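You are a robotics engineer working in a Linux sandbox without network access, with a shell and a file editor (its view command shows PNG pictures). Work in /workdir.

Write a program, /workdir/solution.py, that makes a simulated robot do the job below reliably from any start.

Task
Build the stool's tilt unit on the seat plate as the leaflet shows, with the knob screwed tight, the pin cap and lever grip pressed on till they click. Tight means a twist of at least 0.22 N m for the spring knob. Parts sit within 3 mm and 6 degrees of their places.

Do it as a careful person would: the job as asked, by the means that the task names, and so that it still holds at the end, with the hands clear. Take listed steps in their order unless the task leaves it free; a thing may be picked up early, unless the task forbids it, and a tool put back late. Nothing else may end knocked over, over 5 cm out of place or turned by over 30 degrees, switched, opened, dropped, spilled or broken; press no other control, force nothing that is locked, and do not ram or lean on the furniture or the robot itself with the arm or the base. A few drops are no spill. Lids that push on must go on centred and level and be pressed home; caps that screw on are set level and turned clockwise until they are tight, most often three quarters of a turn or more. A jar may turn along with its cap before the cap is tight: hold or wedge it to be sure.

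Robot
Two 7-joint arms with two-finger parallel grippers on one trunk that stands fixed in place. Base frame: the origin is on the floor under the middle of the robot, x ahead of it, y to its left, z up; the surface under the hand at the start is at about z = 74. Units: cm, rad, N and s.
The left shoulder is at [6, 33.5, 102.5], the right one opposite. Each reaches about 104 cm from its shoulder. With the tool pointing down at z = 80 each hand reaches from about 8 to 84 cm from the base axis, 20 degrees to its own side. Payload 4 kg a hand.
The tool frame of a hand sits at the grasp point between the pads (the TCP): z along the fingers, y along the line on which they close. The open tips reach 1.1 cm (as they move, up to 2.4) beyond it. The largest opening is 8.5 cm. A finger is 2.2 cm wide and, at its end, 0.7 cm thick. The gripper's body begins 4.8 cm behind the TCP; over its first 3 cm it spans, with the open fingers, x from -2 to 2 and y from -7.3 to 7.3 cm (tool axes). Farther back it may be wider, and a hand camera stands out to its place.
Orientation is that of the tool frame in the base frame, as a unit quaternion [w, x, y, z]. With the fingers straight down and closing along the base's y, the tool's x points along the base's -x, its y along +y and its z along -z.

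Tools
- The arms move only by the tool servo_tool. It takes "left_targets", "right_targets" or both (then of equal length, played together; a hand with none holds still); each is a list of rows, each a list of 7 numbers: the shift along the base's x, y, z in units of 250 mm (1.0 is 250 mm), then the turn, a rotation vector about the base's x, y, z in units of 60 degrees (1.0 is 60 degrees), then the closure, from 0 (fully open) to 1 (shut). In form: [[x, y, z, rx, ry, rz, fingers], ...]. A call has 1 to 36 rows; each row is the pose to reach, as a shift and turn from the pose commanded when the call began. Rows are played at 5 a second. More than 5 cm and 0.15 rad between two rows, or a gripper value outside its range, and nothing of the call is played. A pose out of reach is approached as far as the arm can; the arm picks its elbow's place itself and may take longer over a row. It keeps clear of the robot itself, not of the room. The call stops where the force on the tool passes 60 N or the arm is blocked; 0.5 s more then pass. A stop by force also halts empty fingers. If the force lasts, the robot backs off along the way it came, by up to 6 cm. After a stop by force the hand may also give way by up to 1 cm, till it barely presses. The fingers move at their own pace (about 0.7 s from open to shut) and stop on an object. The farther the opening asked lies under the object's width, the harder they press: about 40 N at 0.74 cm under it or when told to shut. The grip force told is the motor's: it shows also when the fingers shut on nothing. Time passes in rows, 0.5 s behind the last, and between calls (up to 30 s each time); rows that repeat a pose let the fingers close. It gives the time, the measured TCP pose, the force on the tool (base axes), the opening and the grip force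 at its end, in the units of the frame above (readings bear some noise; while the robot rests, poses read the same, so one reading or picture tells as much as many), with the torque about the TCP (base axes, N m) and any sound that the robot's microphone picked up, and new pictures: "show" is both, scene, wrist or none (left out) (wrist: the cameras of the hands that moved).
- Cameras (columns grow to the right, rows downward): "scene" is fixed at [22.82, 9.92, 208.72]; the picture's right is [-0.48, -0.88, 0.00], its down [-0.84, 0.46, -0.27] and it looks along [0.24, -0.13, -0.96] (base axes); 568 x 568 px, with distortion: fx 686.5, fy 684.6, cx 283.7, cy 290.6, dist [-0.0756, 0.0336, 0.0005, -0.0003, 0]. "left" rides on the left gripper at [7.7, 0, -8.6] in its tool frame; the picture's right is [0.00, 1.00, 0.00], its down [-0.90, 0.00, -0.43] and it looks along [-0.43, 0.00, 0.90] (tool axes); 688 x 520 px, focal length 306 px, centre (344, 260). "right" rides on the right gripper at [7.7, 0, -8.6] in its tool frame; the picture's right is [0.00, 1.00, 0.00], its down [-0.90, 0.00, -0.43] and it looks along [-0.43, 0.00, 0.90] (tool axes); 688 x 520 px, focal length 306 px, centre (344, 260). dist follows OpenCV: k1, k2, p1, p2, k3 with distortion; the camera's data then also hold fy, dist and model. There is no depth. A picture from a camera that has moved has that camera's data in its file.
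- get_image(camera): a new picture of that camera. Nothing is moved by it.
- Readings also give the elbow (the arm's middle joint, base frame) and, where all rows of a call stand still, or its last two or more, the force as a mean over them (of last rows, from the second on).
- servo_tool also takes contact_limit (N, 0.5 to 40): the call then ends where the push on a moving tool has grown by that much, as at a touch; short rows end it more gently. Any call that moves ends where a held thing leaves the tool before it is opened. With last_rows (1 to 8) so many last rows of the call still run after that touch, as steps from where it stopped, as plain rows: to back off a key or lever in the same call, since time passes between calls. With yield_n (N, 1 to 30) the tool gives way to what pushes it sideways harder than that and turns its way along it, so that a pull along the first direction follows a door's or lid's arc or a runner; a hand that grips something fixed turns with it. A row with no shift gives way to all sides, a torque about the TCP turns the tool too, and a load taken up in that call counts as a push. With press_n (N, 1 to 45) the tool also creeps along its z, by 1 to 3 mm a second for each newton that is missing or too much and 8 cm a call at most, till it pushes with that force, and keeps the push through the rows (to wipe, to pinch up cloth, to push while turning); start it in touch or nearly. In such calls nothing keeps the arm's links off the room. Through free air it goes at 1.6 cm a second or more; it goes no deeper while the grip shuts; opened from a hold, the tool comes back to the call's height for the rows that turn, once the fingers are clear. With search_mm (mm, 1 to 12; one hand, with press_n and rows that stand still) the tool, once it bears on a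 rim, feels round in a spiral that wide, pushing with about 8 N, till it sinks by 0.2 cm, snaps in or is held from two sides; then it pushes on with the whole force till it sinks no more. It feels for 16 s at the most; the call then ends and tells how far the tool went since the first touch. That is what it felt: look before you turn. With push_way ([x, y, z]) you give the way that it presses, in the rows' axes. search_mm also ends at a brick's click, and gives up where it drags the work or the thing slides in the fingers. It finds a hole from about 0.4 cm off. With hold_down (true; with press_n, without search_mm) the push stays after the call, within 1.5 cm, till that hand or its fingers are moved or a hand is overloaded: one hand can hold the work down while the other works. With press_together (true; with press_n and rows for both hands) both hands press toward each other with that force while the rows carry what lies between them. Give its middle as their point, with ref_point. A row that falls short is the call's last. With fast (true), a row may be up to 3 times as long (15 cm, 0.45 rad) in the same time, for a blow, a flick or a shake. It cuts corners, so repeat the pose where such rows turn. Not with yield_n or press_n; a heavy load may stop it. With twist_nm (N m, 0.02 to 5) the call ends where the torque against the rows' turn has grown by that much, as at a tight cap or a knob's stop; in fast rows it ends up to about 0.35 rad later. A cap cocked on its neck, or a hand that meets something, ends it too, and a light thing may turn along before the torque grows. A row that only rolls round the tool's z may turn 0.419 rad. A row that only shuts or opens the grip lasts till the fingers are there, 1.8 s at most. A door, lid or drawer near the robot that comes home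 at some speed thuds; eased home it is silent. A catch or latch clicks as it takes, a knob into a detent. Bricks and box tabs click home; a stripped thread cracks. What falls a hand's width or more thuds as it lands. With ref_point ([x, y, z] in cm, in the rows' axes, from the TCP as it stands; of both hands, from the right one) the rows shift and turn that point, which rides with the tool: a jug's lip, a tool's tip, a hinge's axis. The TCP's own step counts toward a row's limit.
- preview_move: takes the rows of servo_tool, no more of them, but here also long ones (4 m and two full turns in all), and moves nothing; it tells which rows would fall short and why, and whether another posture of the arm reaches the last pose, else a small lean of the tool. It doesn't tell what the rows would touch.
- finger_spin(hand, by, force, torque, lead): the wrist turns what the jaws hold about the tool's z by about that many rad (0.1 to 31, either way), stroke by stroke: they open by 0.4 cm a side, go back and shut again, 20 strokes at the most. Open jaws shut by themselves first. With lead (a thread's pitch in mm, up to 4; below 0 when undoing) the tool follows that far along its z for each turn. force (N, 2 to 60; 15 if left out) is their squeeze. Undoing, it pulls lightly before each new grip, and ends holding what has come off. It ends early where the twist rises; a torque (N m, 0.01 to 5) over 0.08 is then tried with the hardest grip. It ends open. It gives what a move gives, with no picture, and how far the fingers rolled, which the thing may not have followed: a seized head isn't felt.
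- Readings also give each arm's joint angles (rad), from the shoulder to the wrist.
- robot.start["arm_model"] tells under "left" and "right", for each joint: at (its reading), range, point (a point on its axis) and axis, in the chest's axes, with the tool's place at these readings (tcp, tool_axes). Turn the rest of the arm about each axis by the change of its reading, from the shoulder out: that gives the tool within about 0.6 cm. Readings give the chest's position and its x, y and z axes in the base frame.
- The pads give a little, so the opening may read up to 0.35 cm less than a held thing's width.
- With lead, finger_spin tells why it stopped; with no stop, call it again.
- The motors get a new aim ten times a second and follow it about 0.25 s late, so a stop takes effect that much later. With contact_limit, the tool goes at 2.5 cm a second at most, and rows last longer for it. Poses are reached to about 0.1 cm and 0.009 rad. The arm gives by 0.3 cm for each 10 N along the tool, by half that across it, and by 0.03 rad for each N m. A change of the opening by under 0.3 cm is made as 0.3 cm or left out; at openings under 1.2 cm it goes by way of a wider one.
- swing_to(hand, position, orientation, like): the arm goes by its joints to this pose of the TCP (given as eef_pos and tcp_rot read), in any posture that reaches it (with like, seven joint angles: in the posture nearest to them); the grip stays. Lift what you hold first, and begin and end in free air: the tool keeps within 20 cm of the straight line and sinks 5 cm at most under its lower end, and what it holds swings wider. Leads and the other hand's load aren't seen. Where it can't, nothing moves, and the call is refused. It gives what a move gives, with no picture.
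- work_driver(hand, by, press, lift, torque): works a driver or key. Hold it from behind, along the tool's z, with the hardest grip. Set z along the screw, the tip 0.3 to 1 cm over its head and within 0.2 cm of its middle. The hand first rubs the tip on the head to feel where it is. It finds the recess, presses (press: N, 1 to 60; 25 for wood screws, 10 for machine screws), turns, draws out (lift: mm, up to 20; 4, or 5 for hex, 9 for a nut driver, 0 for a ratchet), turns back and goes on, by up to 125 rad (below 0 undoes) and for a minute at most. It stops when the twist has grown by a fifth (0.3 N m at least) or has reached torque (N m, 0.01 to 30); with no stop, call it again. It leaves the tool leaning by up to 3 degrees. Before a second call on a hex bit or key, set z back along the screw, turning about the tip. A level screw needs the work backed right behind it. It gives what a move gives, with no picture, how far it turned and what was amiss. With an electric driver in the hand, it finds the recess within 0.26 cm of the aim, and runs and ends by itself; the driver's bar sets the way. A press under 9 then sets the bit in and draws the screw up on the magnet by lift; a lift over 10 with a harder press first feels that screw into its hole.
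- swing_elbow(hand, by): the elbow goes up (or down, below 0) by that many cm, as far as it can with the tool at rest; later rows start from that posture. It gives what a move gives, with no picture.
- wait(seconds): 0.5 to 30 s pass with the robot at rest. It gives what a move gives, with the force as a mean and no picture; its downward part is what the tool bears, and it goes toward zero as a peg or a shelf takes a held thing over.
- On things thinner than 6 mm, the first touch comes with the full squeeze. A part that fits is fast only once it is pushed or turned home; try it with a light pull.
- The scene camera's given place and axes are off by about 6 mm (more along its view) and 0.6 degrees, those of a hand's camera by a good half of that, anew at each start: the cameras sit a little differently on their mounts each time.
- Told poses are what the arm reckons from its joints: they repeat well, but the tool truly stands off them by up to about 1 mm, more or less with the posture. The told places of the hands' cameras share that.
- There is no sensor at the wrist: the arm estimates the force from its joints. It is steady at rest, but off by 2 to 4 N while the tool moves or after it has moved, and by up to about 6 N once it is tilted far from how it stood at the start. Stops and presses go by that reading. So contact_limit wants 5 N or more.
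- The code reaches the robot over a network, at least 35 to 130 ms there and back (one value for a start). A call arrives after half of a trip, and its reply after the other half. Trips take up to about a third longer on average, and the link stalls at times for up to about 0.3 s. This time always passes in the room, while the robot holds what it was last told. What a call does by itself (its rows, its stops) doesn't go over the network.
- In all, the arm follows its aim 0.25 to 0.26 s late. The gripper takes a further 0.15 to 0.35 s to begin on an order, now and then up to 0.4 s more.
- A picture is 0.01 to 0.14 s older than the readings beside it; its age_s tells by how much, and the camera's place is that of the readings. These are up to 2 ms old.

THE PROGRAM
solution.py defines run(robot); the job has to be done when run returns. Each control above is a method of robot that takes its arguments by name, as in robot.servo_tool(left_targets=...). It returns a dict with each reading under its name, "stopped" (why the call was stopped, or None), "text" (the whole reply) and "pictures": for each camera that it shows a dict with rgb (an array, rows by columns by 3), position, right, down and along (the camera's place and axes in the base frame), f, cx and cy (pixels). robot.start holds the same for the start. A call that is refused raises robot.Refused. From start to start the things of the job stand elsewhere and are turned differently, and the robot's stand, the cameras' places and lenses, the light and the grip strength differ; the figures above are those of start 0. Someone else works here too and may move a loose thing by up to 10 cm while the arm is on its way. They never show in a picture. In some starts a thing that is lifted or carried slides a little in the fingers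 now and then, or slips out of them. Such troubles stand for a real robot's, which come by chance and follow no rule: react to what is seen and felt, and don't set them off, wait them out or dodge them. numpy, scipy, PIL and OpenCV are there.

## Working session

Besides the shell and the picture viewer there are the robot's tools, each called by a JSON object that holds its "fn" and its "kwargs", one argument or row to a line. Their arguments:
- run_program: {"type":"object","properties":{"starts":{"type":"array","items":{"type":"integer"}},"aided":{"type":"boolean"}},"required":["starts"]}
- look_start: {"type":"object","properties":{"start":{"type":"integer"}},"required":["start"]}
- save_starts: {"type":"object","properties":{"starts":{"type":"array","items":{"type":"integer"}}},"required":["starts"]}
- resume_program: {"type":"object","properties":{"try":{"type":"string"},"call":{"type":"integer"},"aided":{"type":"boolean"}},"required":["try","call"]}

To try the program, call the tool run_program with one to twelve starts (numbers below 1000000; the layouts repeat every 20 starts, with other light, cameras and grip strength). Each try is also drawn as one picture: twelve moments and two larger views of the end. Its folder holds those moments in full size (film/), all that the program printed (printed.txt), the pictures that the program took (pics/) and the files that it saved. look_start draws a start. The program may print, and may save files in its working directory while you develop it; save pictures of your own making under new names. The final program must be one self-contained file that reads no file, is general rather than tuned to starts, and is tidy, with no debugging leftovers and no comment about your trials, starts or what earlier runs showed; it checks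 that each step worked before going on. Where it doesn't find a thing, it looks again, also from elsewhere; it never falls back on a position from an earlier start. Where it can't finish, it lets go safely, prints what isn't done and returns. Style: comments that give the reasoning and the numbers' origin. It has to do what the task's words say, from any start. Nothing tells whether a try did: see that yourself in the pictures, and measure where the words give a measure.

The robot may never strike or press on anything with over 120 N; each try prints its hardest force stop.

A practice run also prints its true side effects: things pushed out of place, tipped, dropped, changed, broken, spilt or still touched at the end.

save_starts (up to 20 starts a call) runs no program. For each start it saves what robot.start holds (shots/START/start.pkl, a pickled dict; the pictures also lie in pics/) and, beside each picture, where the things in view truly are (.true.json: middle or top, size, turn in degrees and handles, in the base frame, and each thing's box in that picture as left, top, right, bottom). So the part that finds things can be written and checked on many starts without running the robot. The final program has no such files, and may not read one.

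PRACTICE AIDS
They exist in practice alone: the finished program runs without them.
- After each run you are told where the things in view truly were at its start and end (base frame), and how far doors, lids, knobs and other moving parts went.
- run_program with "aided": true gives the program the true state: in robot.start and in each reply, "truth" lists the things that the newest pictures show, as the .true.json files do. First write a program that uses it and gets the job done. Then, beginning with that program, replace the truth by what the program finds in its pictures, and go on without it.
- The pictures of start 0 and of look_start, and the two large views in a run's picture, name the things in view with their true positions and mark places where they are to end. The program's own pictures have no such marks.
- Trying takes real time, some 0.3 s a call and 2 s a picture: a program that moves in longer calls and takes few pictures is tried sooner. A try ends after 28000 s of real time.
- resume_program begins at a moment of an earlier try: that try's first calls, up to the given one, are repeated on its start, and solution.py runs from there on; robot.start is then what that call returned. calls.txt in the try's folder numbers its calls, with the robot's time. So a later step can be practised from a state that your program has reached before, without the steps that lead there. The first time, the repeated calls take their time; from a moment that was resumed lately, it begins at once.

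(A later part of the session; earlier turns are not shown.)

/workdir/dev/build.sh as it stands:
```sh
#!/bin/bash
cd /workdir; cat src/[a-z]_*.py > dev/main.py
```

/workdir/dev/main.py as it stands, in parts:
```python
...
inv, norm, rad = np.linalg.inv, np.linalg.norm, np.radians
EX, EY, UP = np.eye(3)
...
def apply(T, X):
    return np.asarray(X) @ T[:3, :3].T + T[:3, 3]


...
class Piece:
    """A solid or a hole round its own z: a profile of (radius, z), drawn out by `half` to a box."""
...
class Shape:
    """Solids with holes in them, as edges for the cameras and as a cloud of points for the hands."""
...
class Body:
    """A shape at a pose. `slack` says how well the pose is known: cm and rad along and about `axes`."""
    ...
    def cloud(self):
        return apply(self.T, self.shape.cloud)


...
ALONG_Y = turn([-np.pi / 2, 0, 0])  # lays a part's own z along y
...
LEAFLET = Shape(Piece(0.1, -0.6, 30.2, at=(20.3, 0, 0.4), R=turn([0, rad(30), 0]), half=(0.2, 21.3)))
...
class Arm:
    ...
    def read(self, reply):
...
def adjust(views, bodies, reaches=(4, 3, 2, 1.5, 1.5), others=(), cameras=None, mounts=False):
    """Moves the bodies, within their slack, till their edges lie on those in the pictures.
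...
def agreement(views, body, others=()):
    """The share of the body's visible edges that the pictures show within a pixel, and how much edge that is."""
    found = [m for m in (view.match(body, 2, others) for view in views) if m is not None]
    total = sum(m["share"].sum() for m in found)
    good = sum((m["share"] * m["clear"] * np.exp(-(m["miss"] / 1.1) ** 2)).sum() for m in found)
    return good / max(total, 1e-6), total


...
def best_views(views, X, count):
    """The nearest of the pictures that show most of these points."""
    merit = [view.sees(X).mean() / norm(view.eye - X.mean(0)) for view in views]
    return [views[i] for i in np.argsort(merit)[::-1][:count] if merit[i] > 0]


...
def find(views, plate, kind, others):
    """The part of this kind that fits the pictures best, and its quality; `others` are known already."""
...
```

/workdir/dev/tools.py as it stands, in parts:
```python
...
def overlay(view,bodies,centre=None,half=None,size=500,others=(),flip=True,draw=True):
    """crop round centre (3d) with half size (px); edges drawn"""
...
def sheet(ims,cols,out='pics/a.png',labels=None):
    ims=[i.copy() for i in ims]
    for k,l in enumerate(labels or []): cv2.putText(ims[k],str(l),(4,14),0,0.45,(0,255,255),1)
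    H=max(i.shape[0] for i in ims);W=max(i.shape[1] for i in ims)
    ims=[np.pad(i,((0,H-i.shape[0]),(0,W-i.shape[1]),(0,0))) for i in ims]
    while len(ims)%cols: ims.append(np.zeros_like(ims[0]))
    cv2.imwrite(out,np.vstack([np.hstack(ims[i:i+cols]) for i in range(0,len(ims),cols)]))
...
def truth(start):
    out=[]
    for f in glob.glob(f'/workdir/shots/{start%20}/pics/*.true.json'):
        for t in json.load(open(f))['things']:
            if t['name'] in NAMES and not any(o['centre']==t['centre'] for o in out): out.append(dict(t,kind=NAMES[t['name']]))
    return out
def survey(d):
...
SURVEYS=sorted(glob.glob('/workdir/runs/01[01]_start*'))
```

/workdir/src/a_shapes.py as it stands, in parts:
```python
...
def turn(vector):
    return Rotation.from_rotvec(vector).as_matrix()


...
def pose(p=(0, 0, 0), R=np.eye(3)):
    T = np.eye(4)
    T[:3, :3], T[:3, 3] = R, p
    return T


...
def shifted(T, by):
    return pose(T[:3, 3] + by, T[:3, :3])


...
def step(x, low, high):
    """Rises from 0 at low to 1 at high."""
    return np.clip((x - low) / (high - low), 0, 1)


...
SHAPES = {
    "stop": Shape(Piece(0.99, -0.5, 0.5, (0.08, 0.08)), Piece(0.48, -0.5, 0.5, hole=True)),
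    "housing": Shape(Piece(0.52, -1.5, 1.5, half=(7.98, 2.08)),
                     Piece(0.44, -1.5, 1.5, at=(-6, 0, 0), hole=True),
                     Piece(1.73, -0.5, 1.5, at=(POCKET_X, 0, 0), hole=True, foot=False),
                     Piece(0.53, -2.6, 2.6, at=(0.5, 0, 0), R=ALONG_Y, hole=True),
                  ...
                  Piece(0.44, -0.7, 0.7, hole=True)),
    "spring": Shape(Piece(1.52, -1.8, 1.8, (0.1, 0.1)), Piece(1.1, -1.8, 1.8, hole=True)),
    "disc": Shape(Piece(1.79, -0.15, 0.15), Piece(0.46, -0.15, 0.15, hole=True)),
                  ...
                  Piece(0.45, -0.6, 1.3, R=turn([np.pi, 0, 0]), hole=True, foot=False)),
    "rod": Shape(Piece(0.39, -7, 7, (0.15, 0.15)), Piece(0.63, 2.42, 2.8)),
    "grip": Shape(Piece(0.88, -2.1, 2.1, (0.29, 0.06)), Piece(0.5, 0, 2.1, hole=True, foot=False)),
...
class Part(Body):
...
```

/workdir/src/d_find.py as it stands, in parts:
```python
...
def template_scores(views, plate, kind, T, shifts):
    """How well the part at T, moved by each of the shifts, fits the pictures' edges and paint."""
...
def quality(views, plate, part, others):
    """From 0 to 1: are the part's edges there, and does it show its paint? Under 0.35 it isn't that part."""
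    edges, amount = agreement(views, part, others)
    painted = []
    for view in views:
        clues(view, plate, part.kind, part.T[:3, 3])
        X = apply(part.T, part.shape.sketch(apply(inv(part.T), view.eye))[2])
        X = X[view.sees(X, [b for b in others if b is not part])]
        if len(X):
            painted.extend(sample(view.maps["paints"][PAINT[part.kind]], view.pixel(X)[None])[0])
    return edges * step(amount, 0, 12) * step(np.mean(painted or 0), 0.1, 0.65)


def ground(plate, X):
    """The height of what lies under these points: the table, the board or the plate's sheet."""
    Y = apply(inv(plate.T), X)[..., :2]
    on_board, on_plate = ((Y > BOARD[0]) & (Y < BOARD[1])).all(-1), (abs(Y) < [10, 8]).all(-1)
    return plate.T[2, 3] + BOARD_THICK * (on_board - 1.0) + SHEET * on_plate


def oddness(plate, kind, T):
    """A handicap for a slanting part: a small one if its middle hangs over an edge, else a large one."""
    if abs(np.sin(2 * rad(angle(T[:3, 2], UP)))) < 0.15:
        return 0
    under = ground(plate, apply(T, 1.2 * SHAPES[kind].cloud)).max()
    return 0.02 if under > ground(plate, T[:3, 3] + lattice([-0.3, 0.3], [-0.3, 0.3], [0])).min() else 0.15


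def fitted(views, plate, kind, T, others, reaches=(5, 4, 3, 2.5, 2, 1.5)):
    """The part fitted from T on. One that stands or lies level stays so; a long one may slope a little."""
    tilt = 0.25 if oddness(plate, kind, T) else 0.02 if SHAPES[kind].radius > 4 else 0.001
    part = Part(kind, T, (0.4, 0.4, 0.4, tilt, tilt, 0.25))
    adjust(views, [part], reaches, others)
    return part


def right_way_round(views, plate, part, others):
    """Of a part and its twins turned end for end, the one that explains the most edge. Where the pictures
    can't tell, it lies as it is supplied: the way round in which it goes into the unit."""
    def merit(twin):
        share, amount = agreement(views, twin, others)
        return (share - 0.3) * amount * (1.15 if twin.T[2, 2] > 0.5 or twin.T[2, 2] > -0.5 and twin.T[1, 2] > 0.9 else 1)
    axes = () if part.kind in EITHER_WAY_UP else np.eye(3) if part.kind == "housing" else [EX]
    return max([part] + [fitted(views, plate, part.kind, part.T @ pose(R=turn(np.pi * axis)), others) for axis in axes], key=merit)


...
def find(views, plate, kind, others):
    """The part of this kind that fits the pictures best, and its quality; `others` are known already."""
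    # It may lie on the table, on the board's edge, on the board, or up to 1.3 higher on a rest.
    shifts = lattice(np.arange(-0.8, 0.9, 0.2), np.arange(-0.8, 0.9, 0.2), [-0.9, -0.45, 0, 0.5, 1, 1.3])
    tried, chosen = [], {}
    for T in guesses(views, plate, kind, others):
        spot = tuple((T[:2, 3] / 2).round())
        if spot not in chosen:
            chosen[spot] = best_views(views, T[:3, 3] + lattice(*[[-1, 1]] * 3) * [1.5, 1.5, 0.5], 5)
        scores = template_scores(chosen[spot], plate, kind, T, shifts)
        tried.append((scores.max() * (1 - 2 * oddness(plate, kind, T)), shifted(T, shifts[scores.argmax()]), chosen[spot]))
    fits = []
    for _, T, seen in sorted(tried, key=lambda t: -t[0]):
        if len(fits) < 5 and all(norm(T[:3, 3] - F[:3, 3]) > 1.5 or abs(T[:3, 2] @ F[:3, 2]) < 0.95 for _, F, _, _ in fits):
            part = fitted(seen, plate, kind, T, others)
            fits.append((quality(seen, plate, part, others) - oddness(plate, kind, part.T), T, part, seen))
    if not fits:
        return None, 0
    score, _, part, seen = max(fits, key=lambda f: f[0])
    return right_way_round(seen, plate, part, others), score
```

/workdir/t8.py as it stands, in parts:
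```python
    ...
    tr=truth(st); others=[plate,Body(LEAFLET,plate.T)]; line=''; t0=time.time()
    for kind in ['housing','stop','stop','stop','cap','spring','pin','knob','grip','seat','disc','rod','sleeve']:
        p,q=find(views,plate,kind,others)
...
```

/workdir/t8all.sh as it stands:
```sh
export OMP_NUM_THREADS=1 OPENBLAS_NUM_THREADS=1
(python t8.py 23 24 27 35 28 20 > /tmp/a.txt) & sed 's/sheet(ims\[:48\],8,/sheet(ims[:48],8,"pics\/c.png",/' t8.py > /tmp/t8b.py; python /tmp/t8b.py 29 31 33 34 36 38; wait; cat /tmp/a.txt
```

```bash
cd /workdir; python - <<'E'
s=open('src/d_find.py').read()
s=s.replace('''    return max([part] + [fitted(views, plate, part.kind, part.T @ pose(R=turn(np.pi * axis)), others) for axis in axes], key=merit)
''','''    middle = part.shape.solids[0].box.mean(0)
    twins = [fitted(views, plate, part.kind, part.T @ pose(2 * middle, turn(np.pi * axis)), others) for axis in axes]
    return max([part] + twins, key=merit)
''')
s=s.replace('''    painted = []
''','''    if part.kind == "rod":  # any long edge looks like the rod, but goes on beyond its ends
        edges -= max(agreement(views, Part("rod", part.T @ pose(z * UP)), others)[0] for z in (-14, 14)) / 2
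    painted = []
''')
open('src/d_find.py','w').write(s)
E
sed -i "s/'seat','disc'/'disc','seat'/" t8.py; dev/build.sh; bash t8all.sh
```

```text
29 25s  housing:0.83 stop:0.80 stop:0.77 stop:0.80 cap:0.63 spring:0.60[e0.30 t90/90 y1.0] pin:0.75 knob:0.64 grip:0.75 disc:0.78 seat:0.78 rod:0.49 sleeve:0.67
31 23s  housing:0.81 stop:0.82 stop:0.83 stop:0.81 cap:0.64 spring:0.61 pin:0.70 knob:0.64 grip:0.82 disc:0.76 seat:0.79 rod:0.45 sleeve:0.66
33 24s  housing:0.78 stop:0.81 stop:0.79 stop:0.78 cap:0.66 spring:0.63 pin:0.74 knob:0.71 grip:0.76 disc:0.75 seat:0.77 rod:0.45 sleeve:0.68
34 24s  housing:0.78 stop:0.78 stop:0.78 stop:0.70 cap:0.57 spring:0.59[e0.30 t0/0 y-0.0] pin:0.69 knob:0.69 grip:0.73 disc:0.77 seat:0.74 rod:0.50 sleeve:0.63
36 22s  housing:0.76 stop:0.80 stop:0.77 stop:0.64[e0.12 t28/15 y0.5] cap:0.55 spring:0.65 pin:0.59 knob:0.60[e0.32 t21/22 y-0.4] grip:0.79 disc:0.76 seat:0.58[e0.09 t180/0 y0.0] rod:0.45 sleeve:0.59
38 22s  housing:0.82 stop:0.81 stop:0.76 stop:0.73 cap:0.65 spring:0.67 pin:0.77 knob:0.73 grip:0.68 disc:0.78 seat:0.78 rod:0.52 sleeve:0.70
23 25s  housing:0.83 stop:0.83 stop:0.71 stop:0.73 cap:0.66 spring:0.60 pin:0.75 knob:0.71 grip:0.81 disc:0.78 seat:0.78 rod:0.44 sleeve:0.66
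28 22s  housing:0.73 stop:0.80 stop:0.80 stop:0.78 cap:0.61 spring:0.62 pin:0.65 knob:0.62 grip:0.73 disc:0.72 seat:0.66 rod:0.41 sleeve:0.61
35 23s  housing:0.78 stop:0.80 stop:0.75 stop:0.67 cap:0.60 spring:0.68 pin:0.62 knob:0.73 grip:0.73 disc:0.75 seat:0.59 rod:0.66[e31.42 t91/90 y1.0] sleeve:0.63
20 24s  housing:0.74 stop:0.79 stop:0.73 stop:0.72 cap:0.55 spring:0.62 pin:0.62 knob:0.65 grip:0.73 disc:0.75 seat:0.56[e0.07 t180/0 y0.0] rod:0.47 sleeve:0.59
24 22s  housing:0.81 stop:0.78 stop:0.73 stop:0.70 cap:0.61 spring:0.70 pin:0.71 knob:0.67 grip:0.76 disc:0.78 seat:0.77 rod:0.46 sleeve:0.67
27 22s  housing:0.78 stop:0.79 stop:0.75 stop:0.71 cap:0.61 spring:0.64 pin:0.69 knob:0.69 grip:0.77 disc:0.76 seat:0.73 rod:0.49 sleeve:0.67
```

```bash
cd /workdir; cat > t9.py <<'E'
import sys; sys.path.insert(0,'dev')
from tools import *
from main import *
ims=[];lab=[]
def show(views,p,name,n=3):
    for v in best_views(views,p.cloud()[::9],n):
        for dr in (0,1): ims.append(overlay(v,[p],size=300,draw=dr)); lab.append(name)
views,plate,st=survey(SURVEYS[2]); o=[plate,Body(LEAFLET,plate.T)]
p,q=find(views,plate,'rod',o); print(apply(inv(plate.T),p.T[:3,3])); show(views,p,'false rod')
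t=[t for t in truth(st) if t['kind']=='rod'][0]
p=fitted(views,plate,'rod',pose(np.array(t['centre'])+[0,0,.08],ALONG_Y),o); show(views,p,'rod')
for r in (.25,.28,.31,.35,.39):
    b=Body(Shape(Piece(r, -7, 7, (0.1, 0.1)), Piece(0.63, 2.42, 2.8)),p.T,(.3,.3,.3,.02,.02,.02)); adjust(views,[b]); print(r,agreement(views,b))
views,plate,st=survey(SURVEYS[3]); o=[plate,Body(LEAFLET,plate.T)]
t=[t for t in truth(st) if t['kind']=='seat'][0]
for R in (np.eye(3),turn([np.pi,0,0])):
    p=fitted(views,plate,'seat',pose(np.array(t['centre'])+[0,0,.08],R),o); show(views,p,'seat'); print(p.T[:3,3]-t['centre'],agreement(views,p))
sheet(ims,6,labels=lab)
E
python t9.py
```

```text
[9.639 0.481 0.152]
0.25 (np.float64(0.7677377894110884), np.float64(735.5743564622284))
0.28 (np.float64(0.8014795772451936), np.float64(739.0773639050906))
0.31 (np.float64(0.7476585040133755), np.float64(741.729545343369))
0.35 (np.float64(0.6736209186779518), np.float64(741.1203513289144))
0.39 (np.float64(0.5849055676328968), np.float64(743.9919687394236))
[-0.049 -0.019 -0.075] (np.float64(0.6391062633467859), np.float64(369.67851716742575))
[-0.038  0.052  0.084] (np.float64(0.5439322957907555), np.float64(265.88916230513917))
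```

View /workdir/pics/a.png

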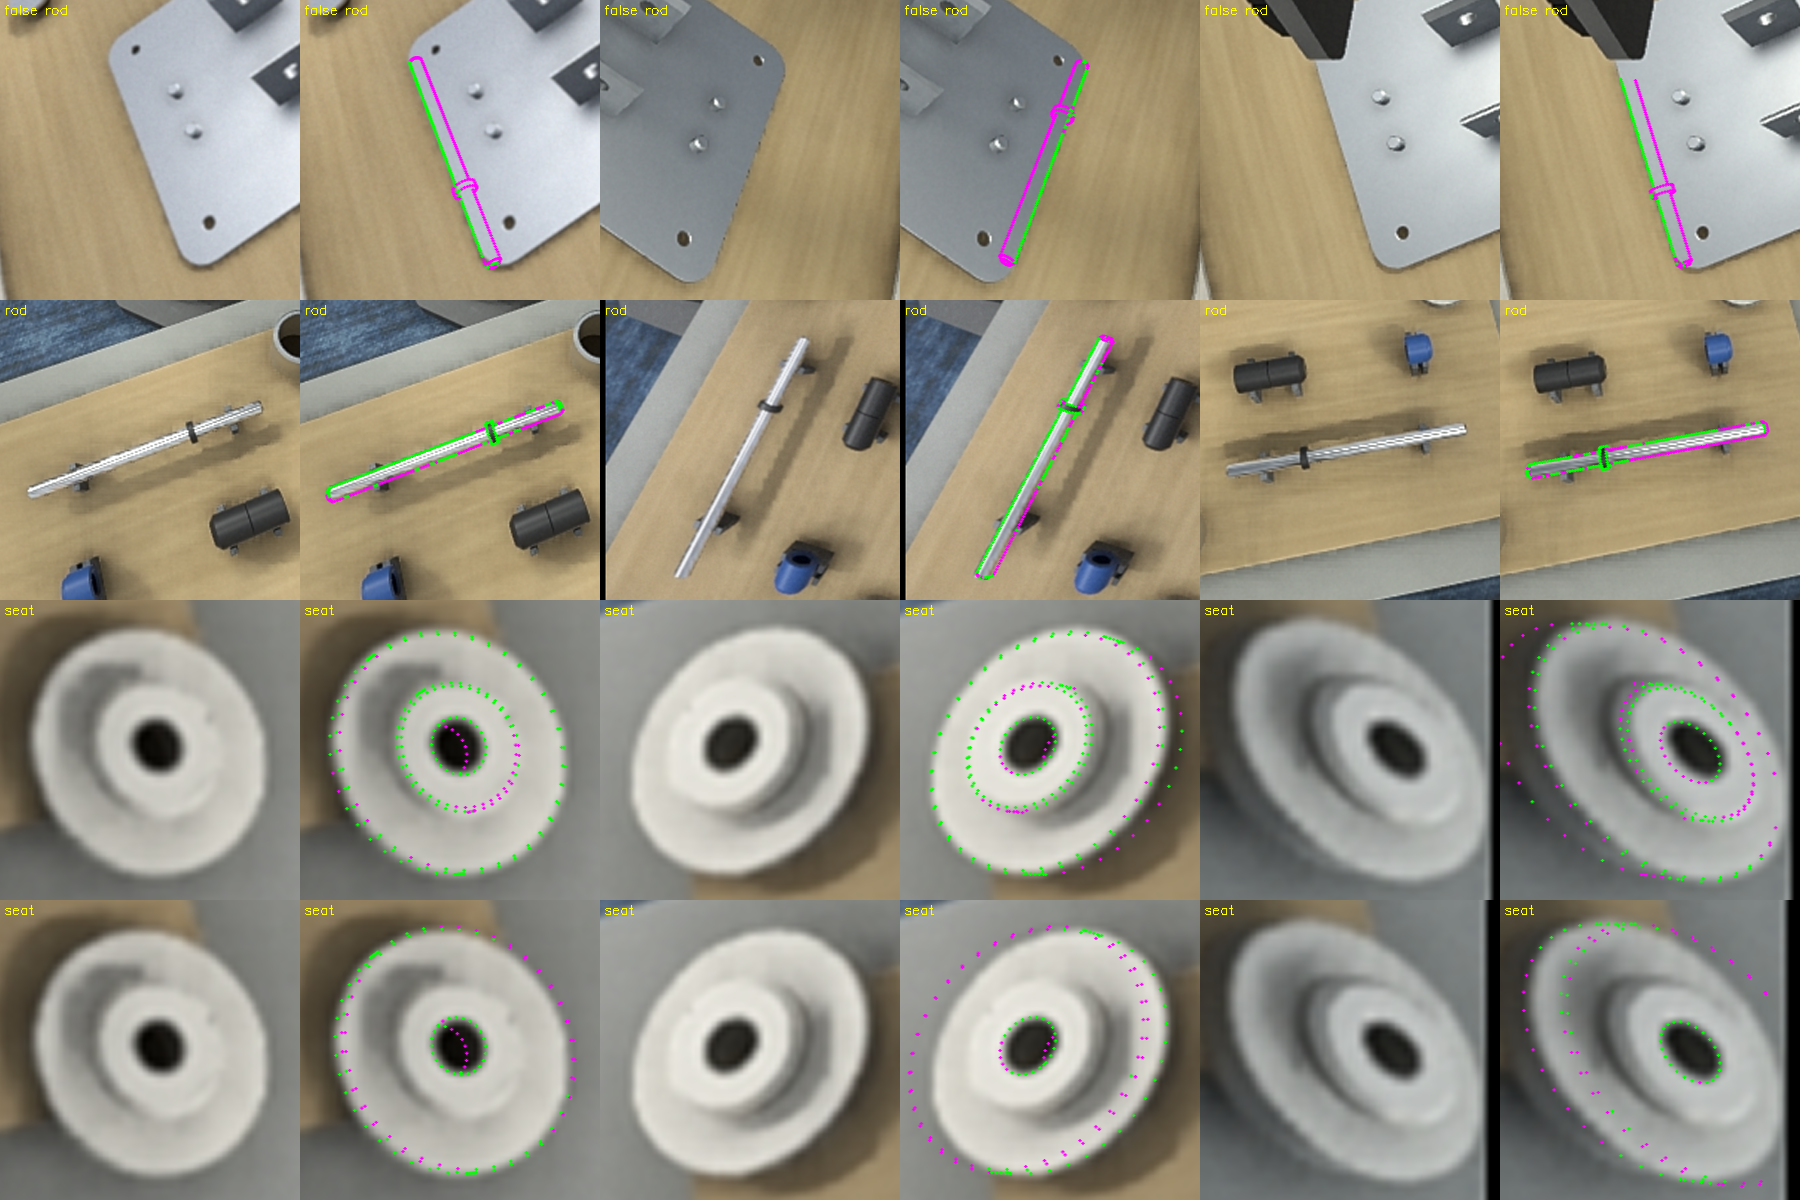

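```bash
cd /workdir; python - <<'E'
s=open('src/d_find.py').read()
s=s.replace('''    middle = part.shape.solids[0].box.mean(0)
    twins = [fitted(views, plate, part.kind, part.T @ pose(2 * middle, turn(np.pi * axis)), others) for axis in axes]
    return max([part] + twins, key=merit)
''','''    twins, shifts = [part], np.outer(np.arange(-1.2, 1.3, 0.15), part.T[:3, 2])
    for T in (part.T @ pose(R=turn(np.pi * axis)) for axis in axes):
        T = shifted(T, shifts[template_scores(views, plate, part.kind, T, shifts).argmax()])
        twins.append(fitted(views, plate, part.kind, T, others))
    return max(twins, key=merit)
''')
s=s.replace('''    """A handicap for a slanting part: a small one if its middle hangs over an edge, else a large one."""
''','''    """A handicap for a slanting part: a small one if its middle hangs over an edge, else a large one."""
''')
s=s.replace('''            fits.append((quality(seen, plate, part, others) - oddness(plate, kind, part.T), T, part, seen))
''','''            sunk = step(np.percentile(ground(plate, part.cloud()) - part.cloud()[:, 2], 90), 0.15, 0.4)
            fits.append((quality(seen, plate, part, others) - oddness(plate, kind, part.T) - sunk, T, part, seen))
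''')
open('src/d_find.py','w').write(s)
s=open('src/a_shapes.py').read()
s=s.replace('''    "rod": Shape(Piece(0.39, -7, 7, (0.15, 0.15)), Piece(0.63, 2.42, 2.8)),''','''    "rod": Shape(Piece(0.29, -7, 7, (0.06, 0.06)), Piece(0.63, 2.42, 2.8)),  # of its 0.39, the rest mirrors the wood''')
open('src/a_shapes.py','w').write(s)
E
dev/build.sh; bash t8all.sh
```

```text
29 27s  housing:0.83 stop:0.80 stop:0.77 stop:0.80 cap:0.63 spring:0.52[e0.30 t90/90 y1.0] pin:0.75 knob:0.64 grip:0.75 disc:0.78 seat:0.79 rod:0.77 sleeve:0.66
31 24s  housing:0.81 stop:0.82 stop:0.83 stop:0.81 cap:0.64 spring:0.61 pin:0.71 knob:0.64 grip:0.82 disc:0.76 seat:0.79 rod:0.79 sleeve:0.66
33 24s  housing:0.78 stop:0.81 stop:0.79 stop:0.78 cap:0.66 spring:0.63 pin:0.74 knob:0.71 grip:0.76 disc:0.75 seat:0.77 rod:0.73 sleeve:0.68
34 23s  housing:0.78 stop:0.78 stop:0.78 stop:0.70 cap:0.57 spring:0.59[e0.30 t0/0 y-0.0] pin:0.69 knob:0.69 grip:0.73 disc:0.77 seat:0.73 rod:0.78 sleeve:0.64
36 22s  housing:0.76 stop:0.80 stop:0.77 stop:0.64[e0.12 t28/15 y0.5] cap:0.55 spring:0.65 pin:0.59 knob:0.60[e0.35 t18/22 y-0.3] grip:0.79 disc:0.76 seat:0.58[e0.55 t0/0 y-0.0] rod:0.70 sleeve:0.59
38 23s  housing:0.82 stop:0.81 stop:0.76 stop:0.73 cap:0.65 spring:0.67 pin:0.76 knob:0.73 grip:0.68 disc:0.78 seat:0.78 rod:0.77 sleeve:0.70
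23 28s  housing:0.83 stop:0.83 stop:0.71 stop:0.73 cap:0.66 spring:0.60 pin:0.75 knob:0.72 grip:0.81 disc:0.78 seat:0.78 rod:0.75 sleeve:0.66
28 25s  housing:0.73 stop:0.80 stop:0.80 stop:0.78 cap:0.61 spring:0.61 pin:0.65 knob:0.54[e0.16 t12/0 y0.1] grip:0.73 disc:0.72 seat:0.58 rod:0.68 sleeve:0.60
35 23s  housing:0.78 stop:0.80 stop:0.75 stop:0.67 cap:0.60 spring:0.68 pin:0.62 knob:0.73 grip:0.73 disc:0.75 seat:0.35 rod:0.76 sleeve:0.63
20 23s  housing:0.74 stop:0.79 stop:0.73 stop:0.72 cap:0.55 spring:0.62 pin:0.62 knob:0.66 grip:0.72 disc:0.75 seat:0.56 rod:0.71 sleeve:0.59
24 22s  housing:0.81 stop:0.78 stop:0.73 stop:0.70 cap:0.61 spring:0.70 pin:0.72 knob:0.67 grip:0.76 disc:0.78 seat:0.76 rod:0.79 sleeve:0.66
27 22s  housing:0.78 stop:0.79 stop:0.75 stop:0.71 cap:0.61 spring:0.64 pin:0.69 knob:0.69 grip:0.77 disc:0.76 seat:0.73 rod:0.78 sleeve:0.67
```

```bash
cd /workdir; python - <<'E'
s=open('src/d_find.py').read()
i=s.index('def fitted('); j=s.index('def right_way_round')
s=s[:i]+'''def fitted(views, plate, kind, T, others, reaches=(5, 4, 3, 2.5, 2, 1.5)):
    """The part fitted from T on. One that stands or lies level stays so (a long one may slope a little),
    and it lies on the ground unless it is clearly higher, on a rest."""
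    tilt = 0.25 if oddness(plate, kind, T) else 0.02 if SHAPES[kind].radius > 4 else 0.001
    part = Part(kind, T, (0.4, 0.4, 0.4, tilt, tilt, 0.25))
    adjust(views, [part], reaches[:3], others)
    gap = part.cloud()[:, 2].min() - ground(plate, part.T[:3, 3])
    if tilt < 0.1 and gap < 0.65:
        part.T[2, 3], part.slack[2] = part.T[2, 3] - gap, 0.01
    adjust(views, [part], reaches[1:], others)
    return part


'''+s[j:]
s=s.replace('''            sunk = step(np.percentile(ground(plate, part.cloud()) - part.cloud()[:, 2], 90), 0.15, 0.4)
            fits.append((quality(seen, plate, part, others) - oddness(plate, kind, part.T) - sunk, T, part, seen))
''','''            fits.append((quality(seen, plate, part, others) - oddness(plate, kind, part.T), T, part, seen))
''')
s=s.replace('''    return 0.02 if under > ground''','''    return 0.05 if under > ground''')
open('src/d_find.py','w').write(s)
s=open('src/a_shapes.py').read()
s=s.replace('''Shape(Piece(1.52, -1.8, 1.8, (0.1, 0.1)), Piece(1.1, -1.8, 1.8, hole=True))''','''Shape(Piece(1.52, -2, 1.8, (0.3, 0.1)), Piece(1.1, -2, 1.8, hole=True, foot=False))''')
open('src/a_shapes.py','w').write(s)
E
dev/build.sh; bash t8all.sh
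```

```text
29 28s  housing:0.82 stop:0.79 stop:0.75 stop:0.75 cap:0.63 spring:0.49 pin:0.75 knob:0.64 grip:0.75 disc:0.77 seat:0.79 rod:0.78 sleeve:0.65
31 25s  housing:0.80 stop:0.83 stop:0.83 stop:0.80 cap:0.64 spring:0.66 pin:0.71 knob:0.63 grip:0.82 disc:0.76 seat:0.79 rod:0.79 sleeve:0.66
33 24s  housing:0.77 stop:0.82 stop:0.78 stop:0.77 cap:0.67 spring:0.67 pin:0.74 knob:0.71 grip:0.83 disc:0.75 seat:0.77 rod:0.73 sleeve:0.68
34 24s  housing:0.77 stop:0.78 stop:0.78 stop:0.70 cap:0.57 spring:0.61 pin:0.69 knob:0.69 grip:0.73 disc:0.77 seat:0.73 rod:0.78 sleeve:0.64
36 24s  housing:0.76 stop:0.80 stop:0.77 stop:0.61[e0.12 t28/15 y0.5] cap:0.55 spring:0.65 pin:0.59 knob:0.56[e0.44 t13/22 y-0.2] grip:0.79 disc:0.76 seat:0.57 rod:0.70 sleeve:0.62
38 25s  housing:0.81 stop:0.81 stop:0.76 stop:0.72 cap:0.65 spring:0.66 pin:0.77 knob:0.73 grip:0.68 disc:0.78 seat:0.78 rod:0.77 sleeve:0.70
23 28s  housing:0.82 stop:0.81 stop:0.73 stop:0.71 cap:0.66 spring:0.61 pin:0.75 knob:0.71 grip:0.81 disc:0.78 seat:0.77 rod:0.75 sleeve:0.66
28 24s  housing:0.73 stop:0.80 stop:0.78 stop:0.76 cap:0.61 spring:0.62 pin:0.65 knob:0.56[e0.14 t11/0 y0.1] grip:0.79 disc:0.72 seat:0.63 rod:0.68 sleeve:0.61
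35 24s  housing:0.77 stop:0.80 stop:0.75 stop:0.65 cap:0.60 spring:0.63 pin:0.62 knob:0.73 grip:0.74 disc:0.75 seat:0.58 rod:0.76 sleeve:0.65
20 25s  housing:0.73 stop:0.79 stop:0.73 stop:0.72 cap:0.55 spring:0.59 pin:0.62 knob:0.65 grip:0.73 disc:0.75 seat:0.55 rod:0.71 sleeve:0.59
24 24s  housing:0.80 stop:0.77 stop:0.73 stop:0.70 cap:0.61 spring:0.70 pin:0.72 knob:0.67 grip:0.76 disc:0.78 seat:0.77 rod:0.79 sleeve:0.68
27 23s  housing:0.77 stop:0.79 stop:0.75 stop:0.71 cap:0.61 spring:0.65 pin:0.69 knob:0.69 grip:0.77 disc:0.76 seat:0.70 rod:0.78 sleeve:0.67
```

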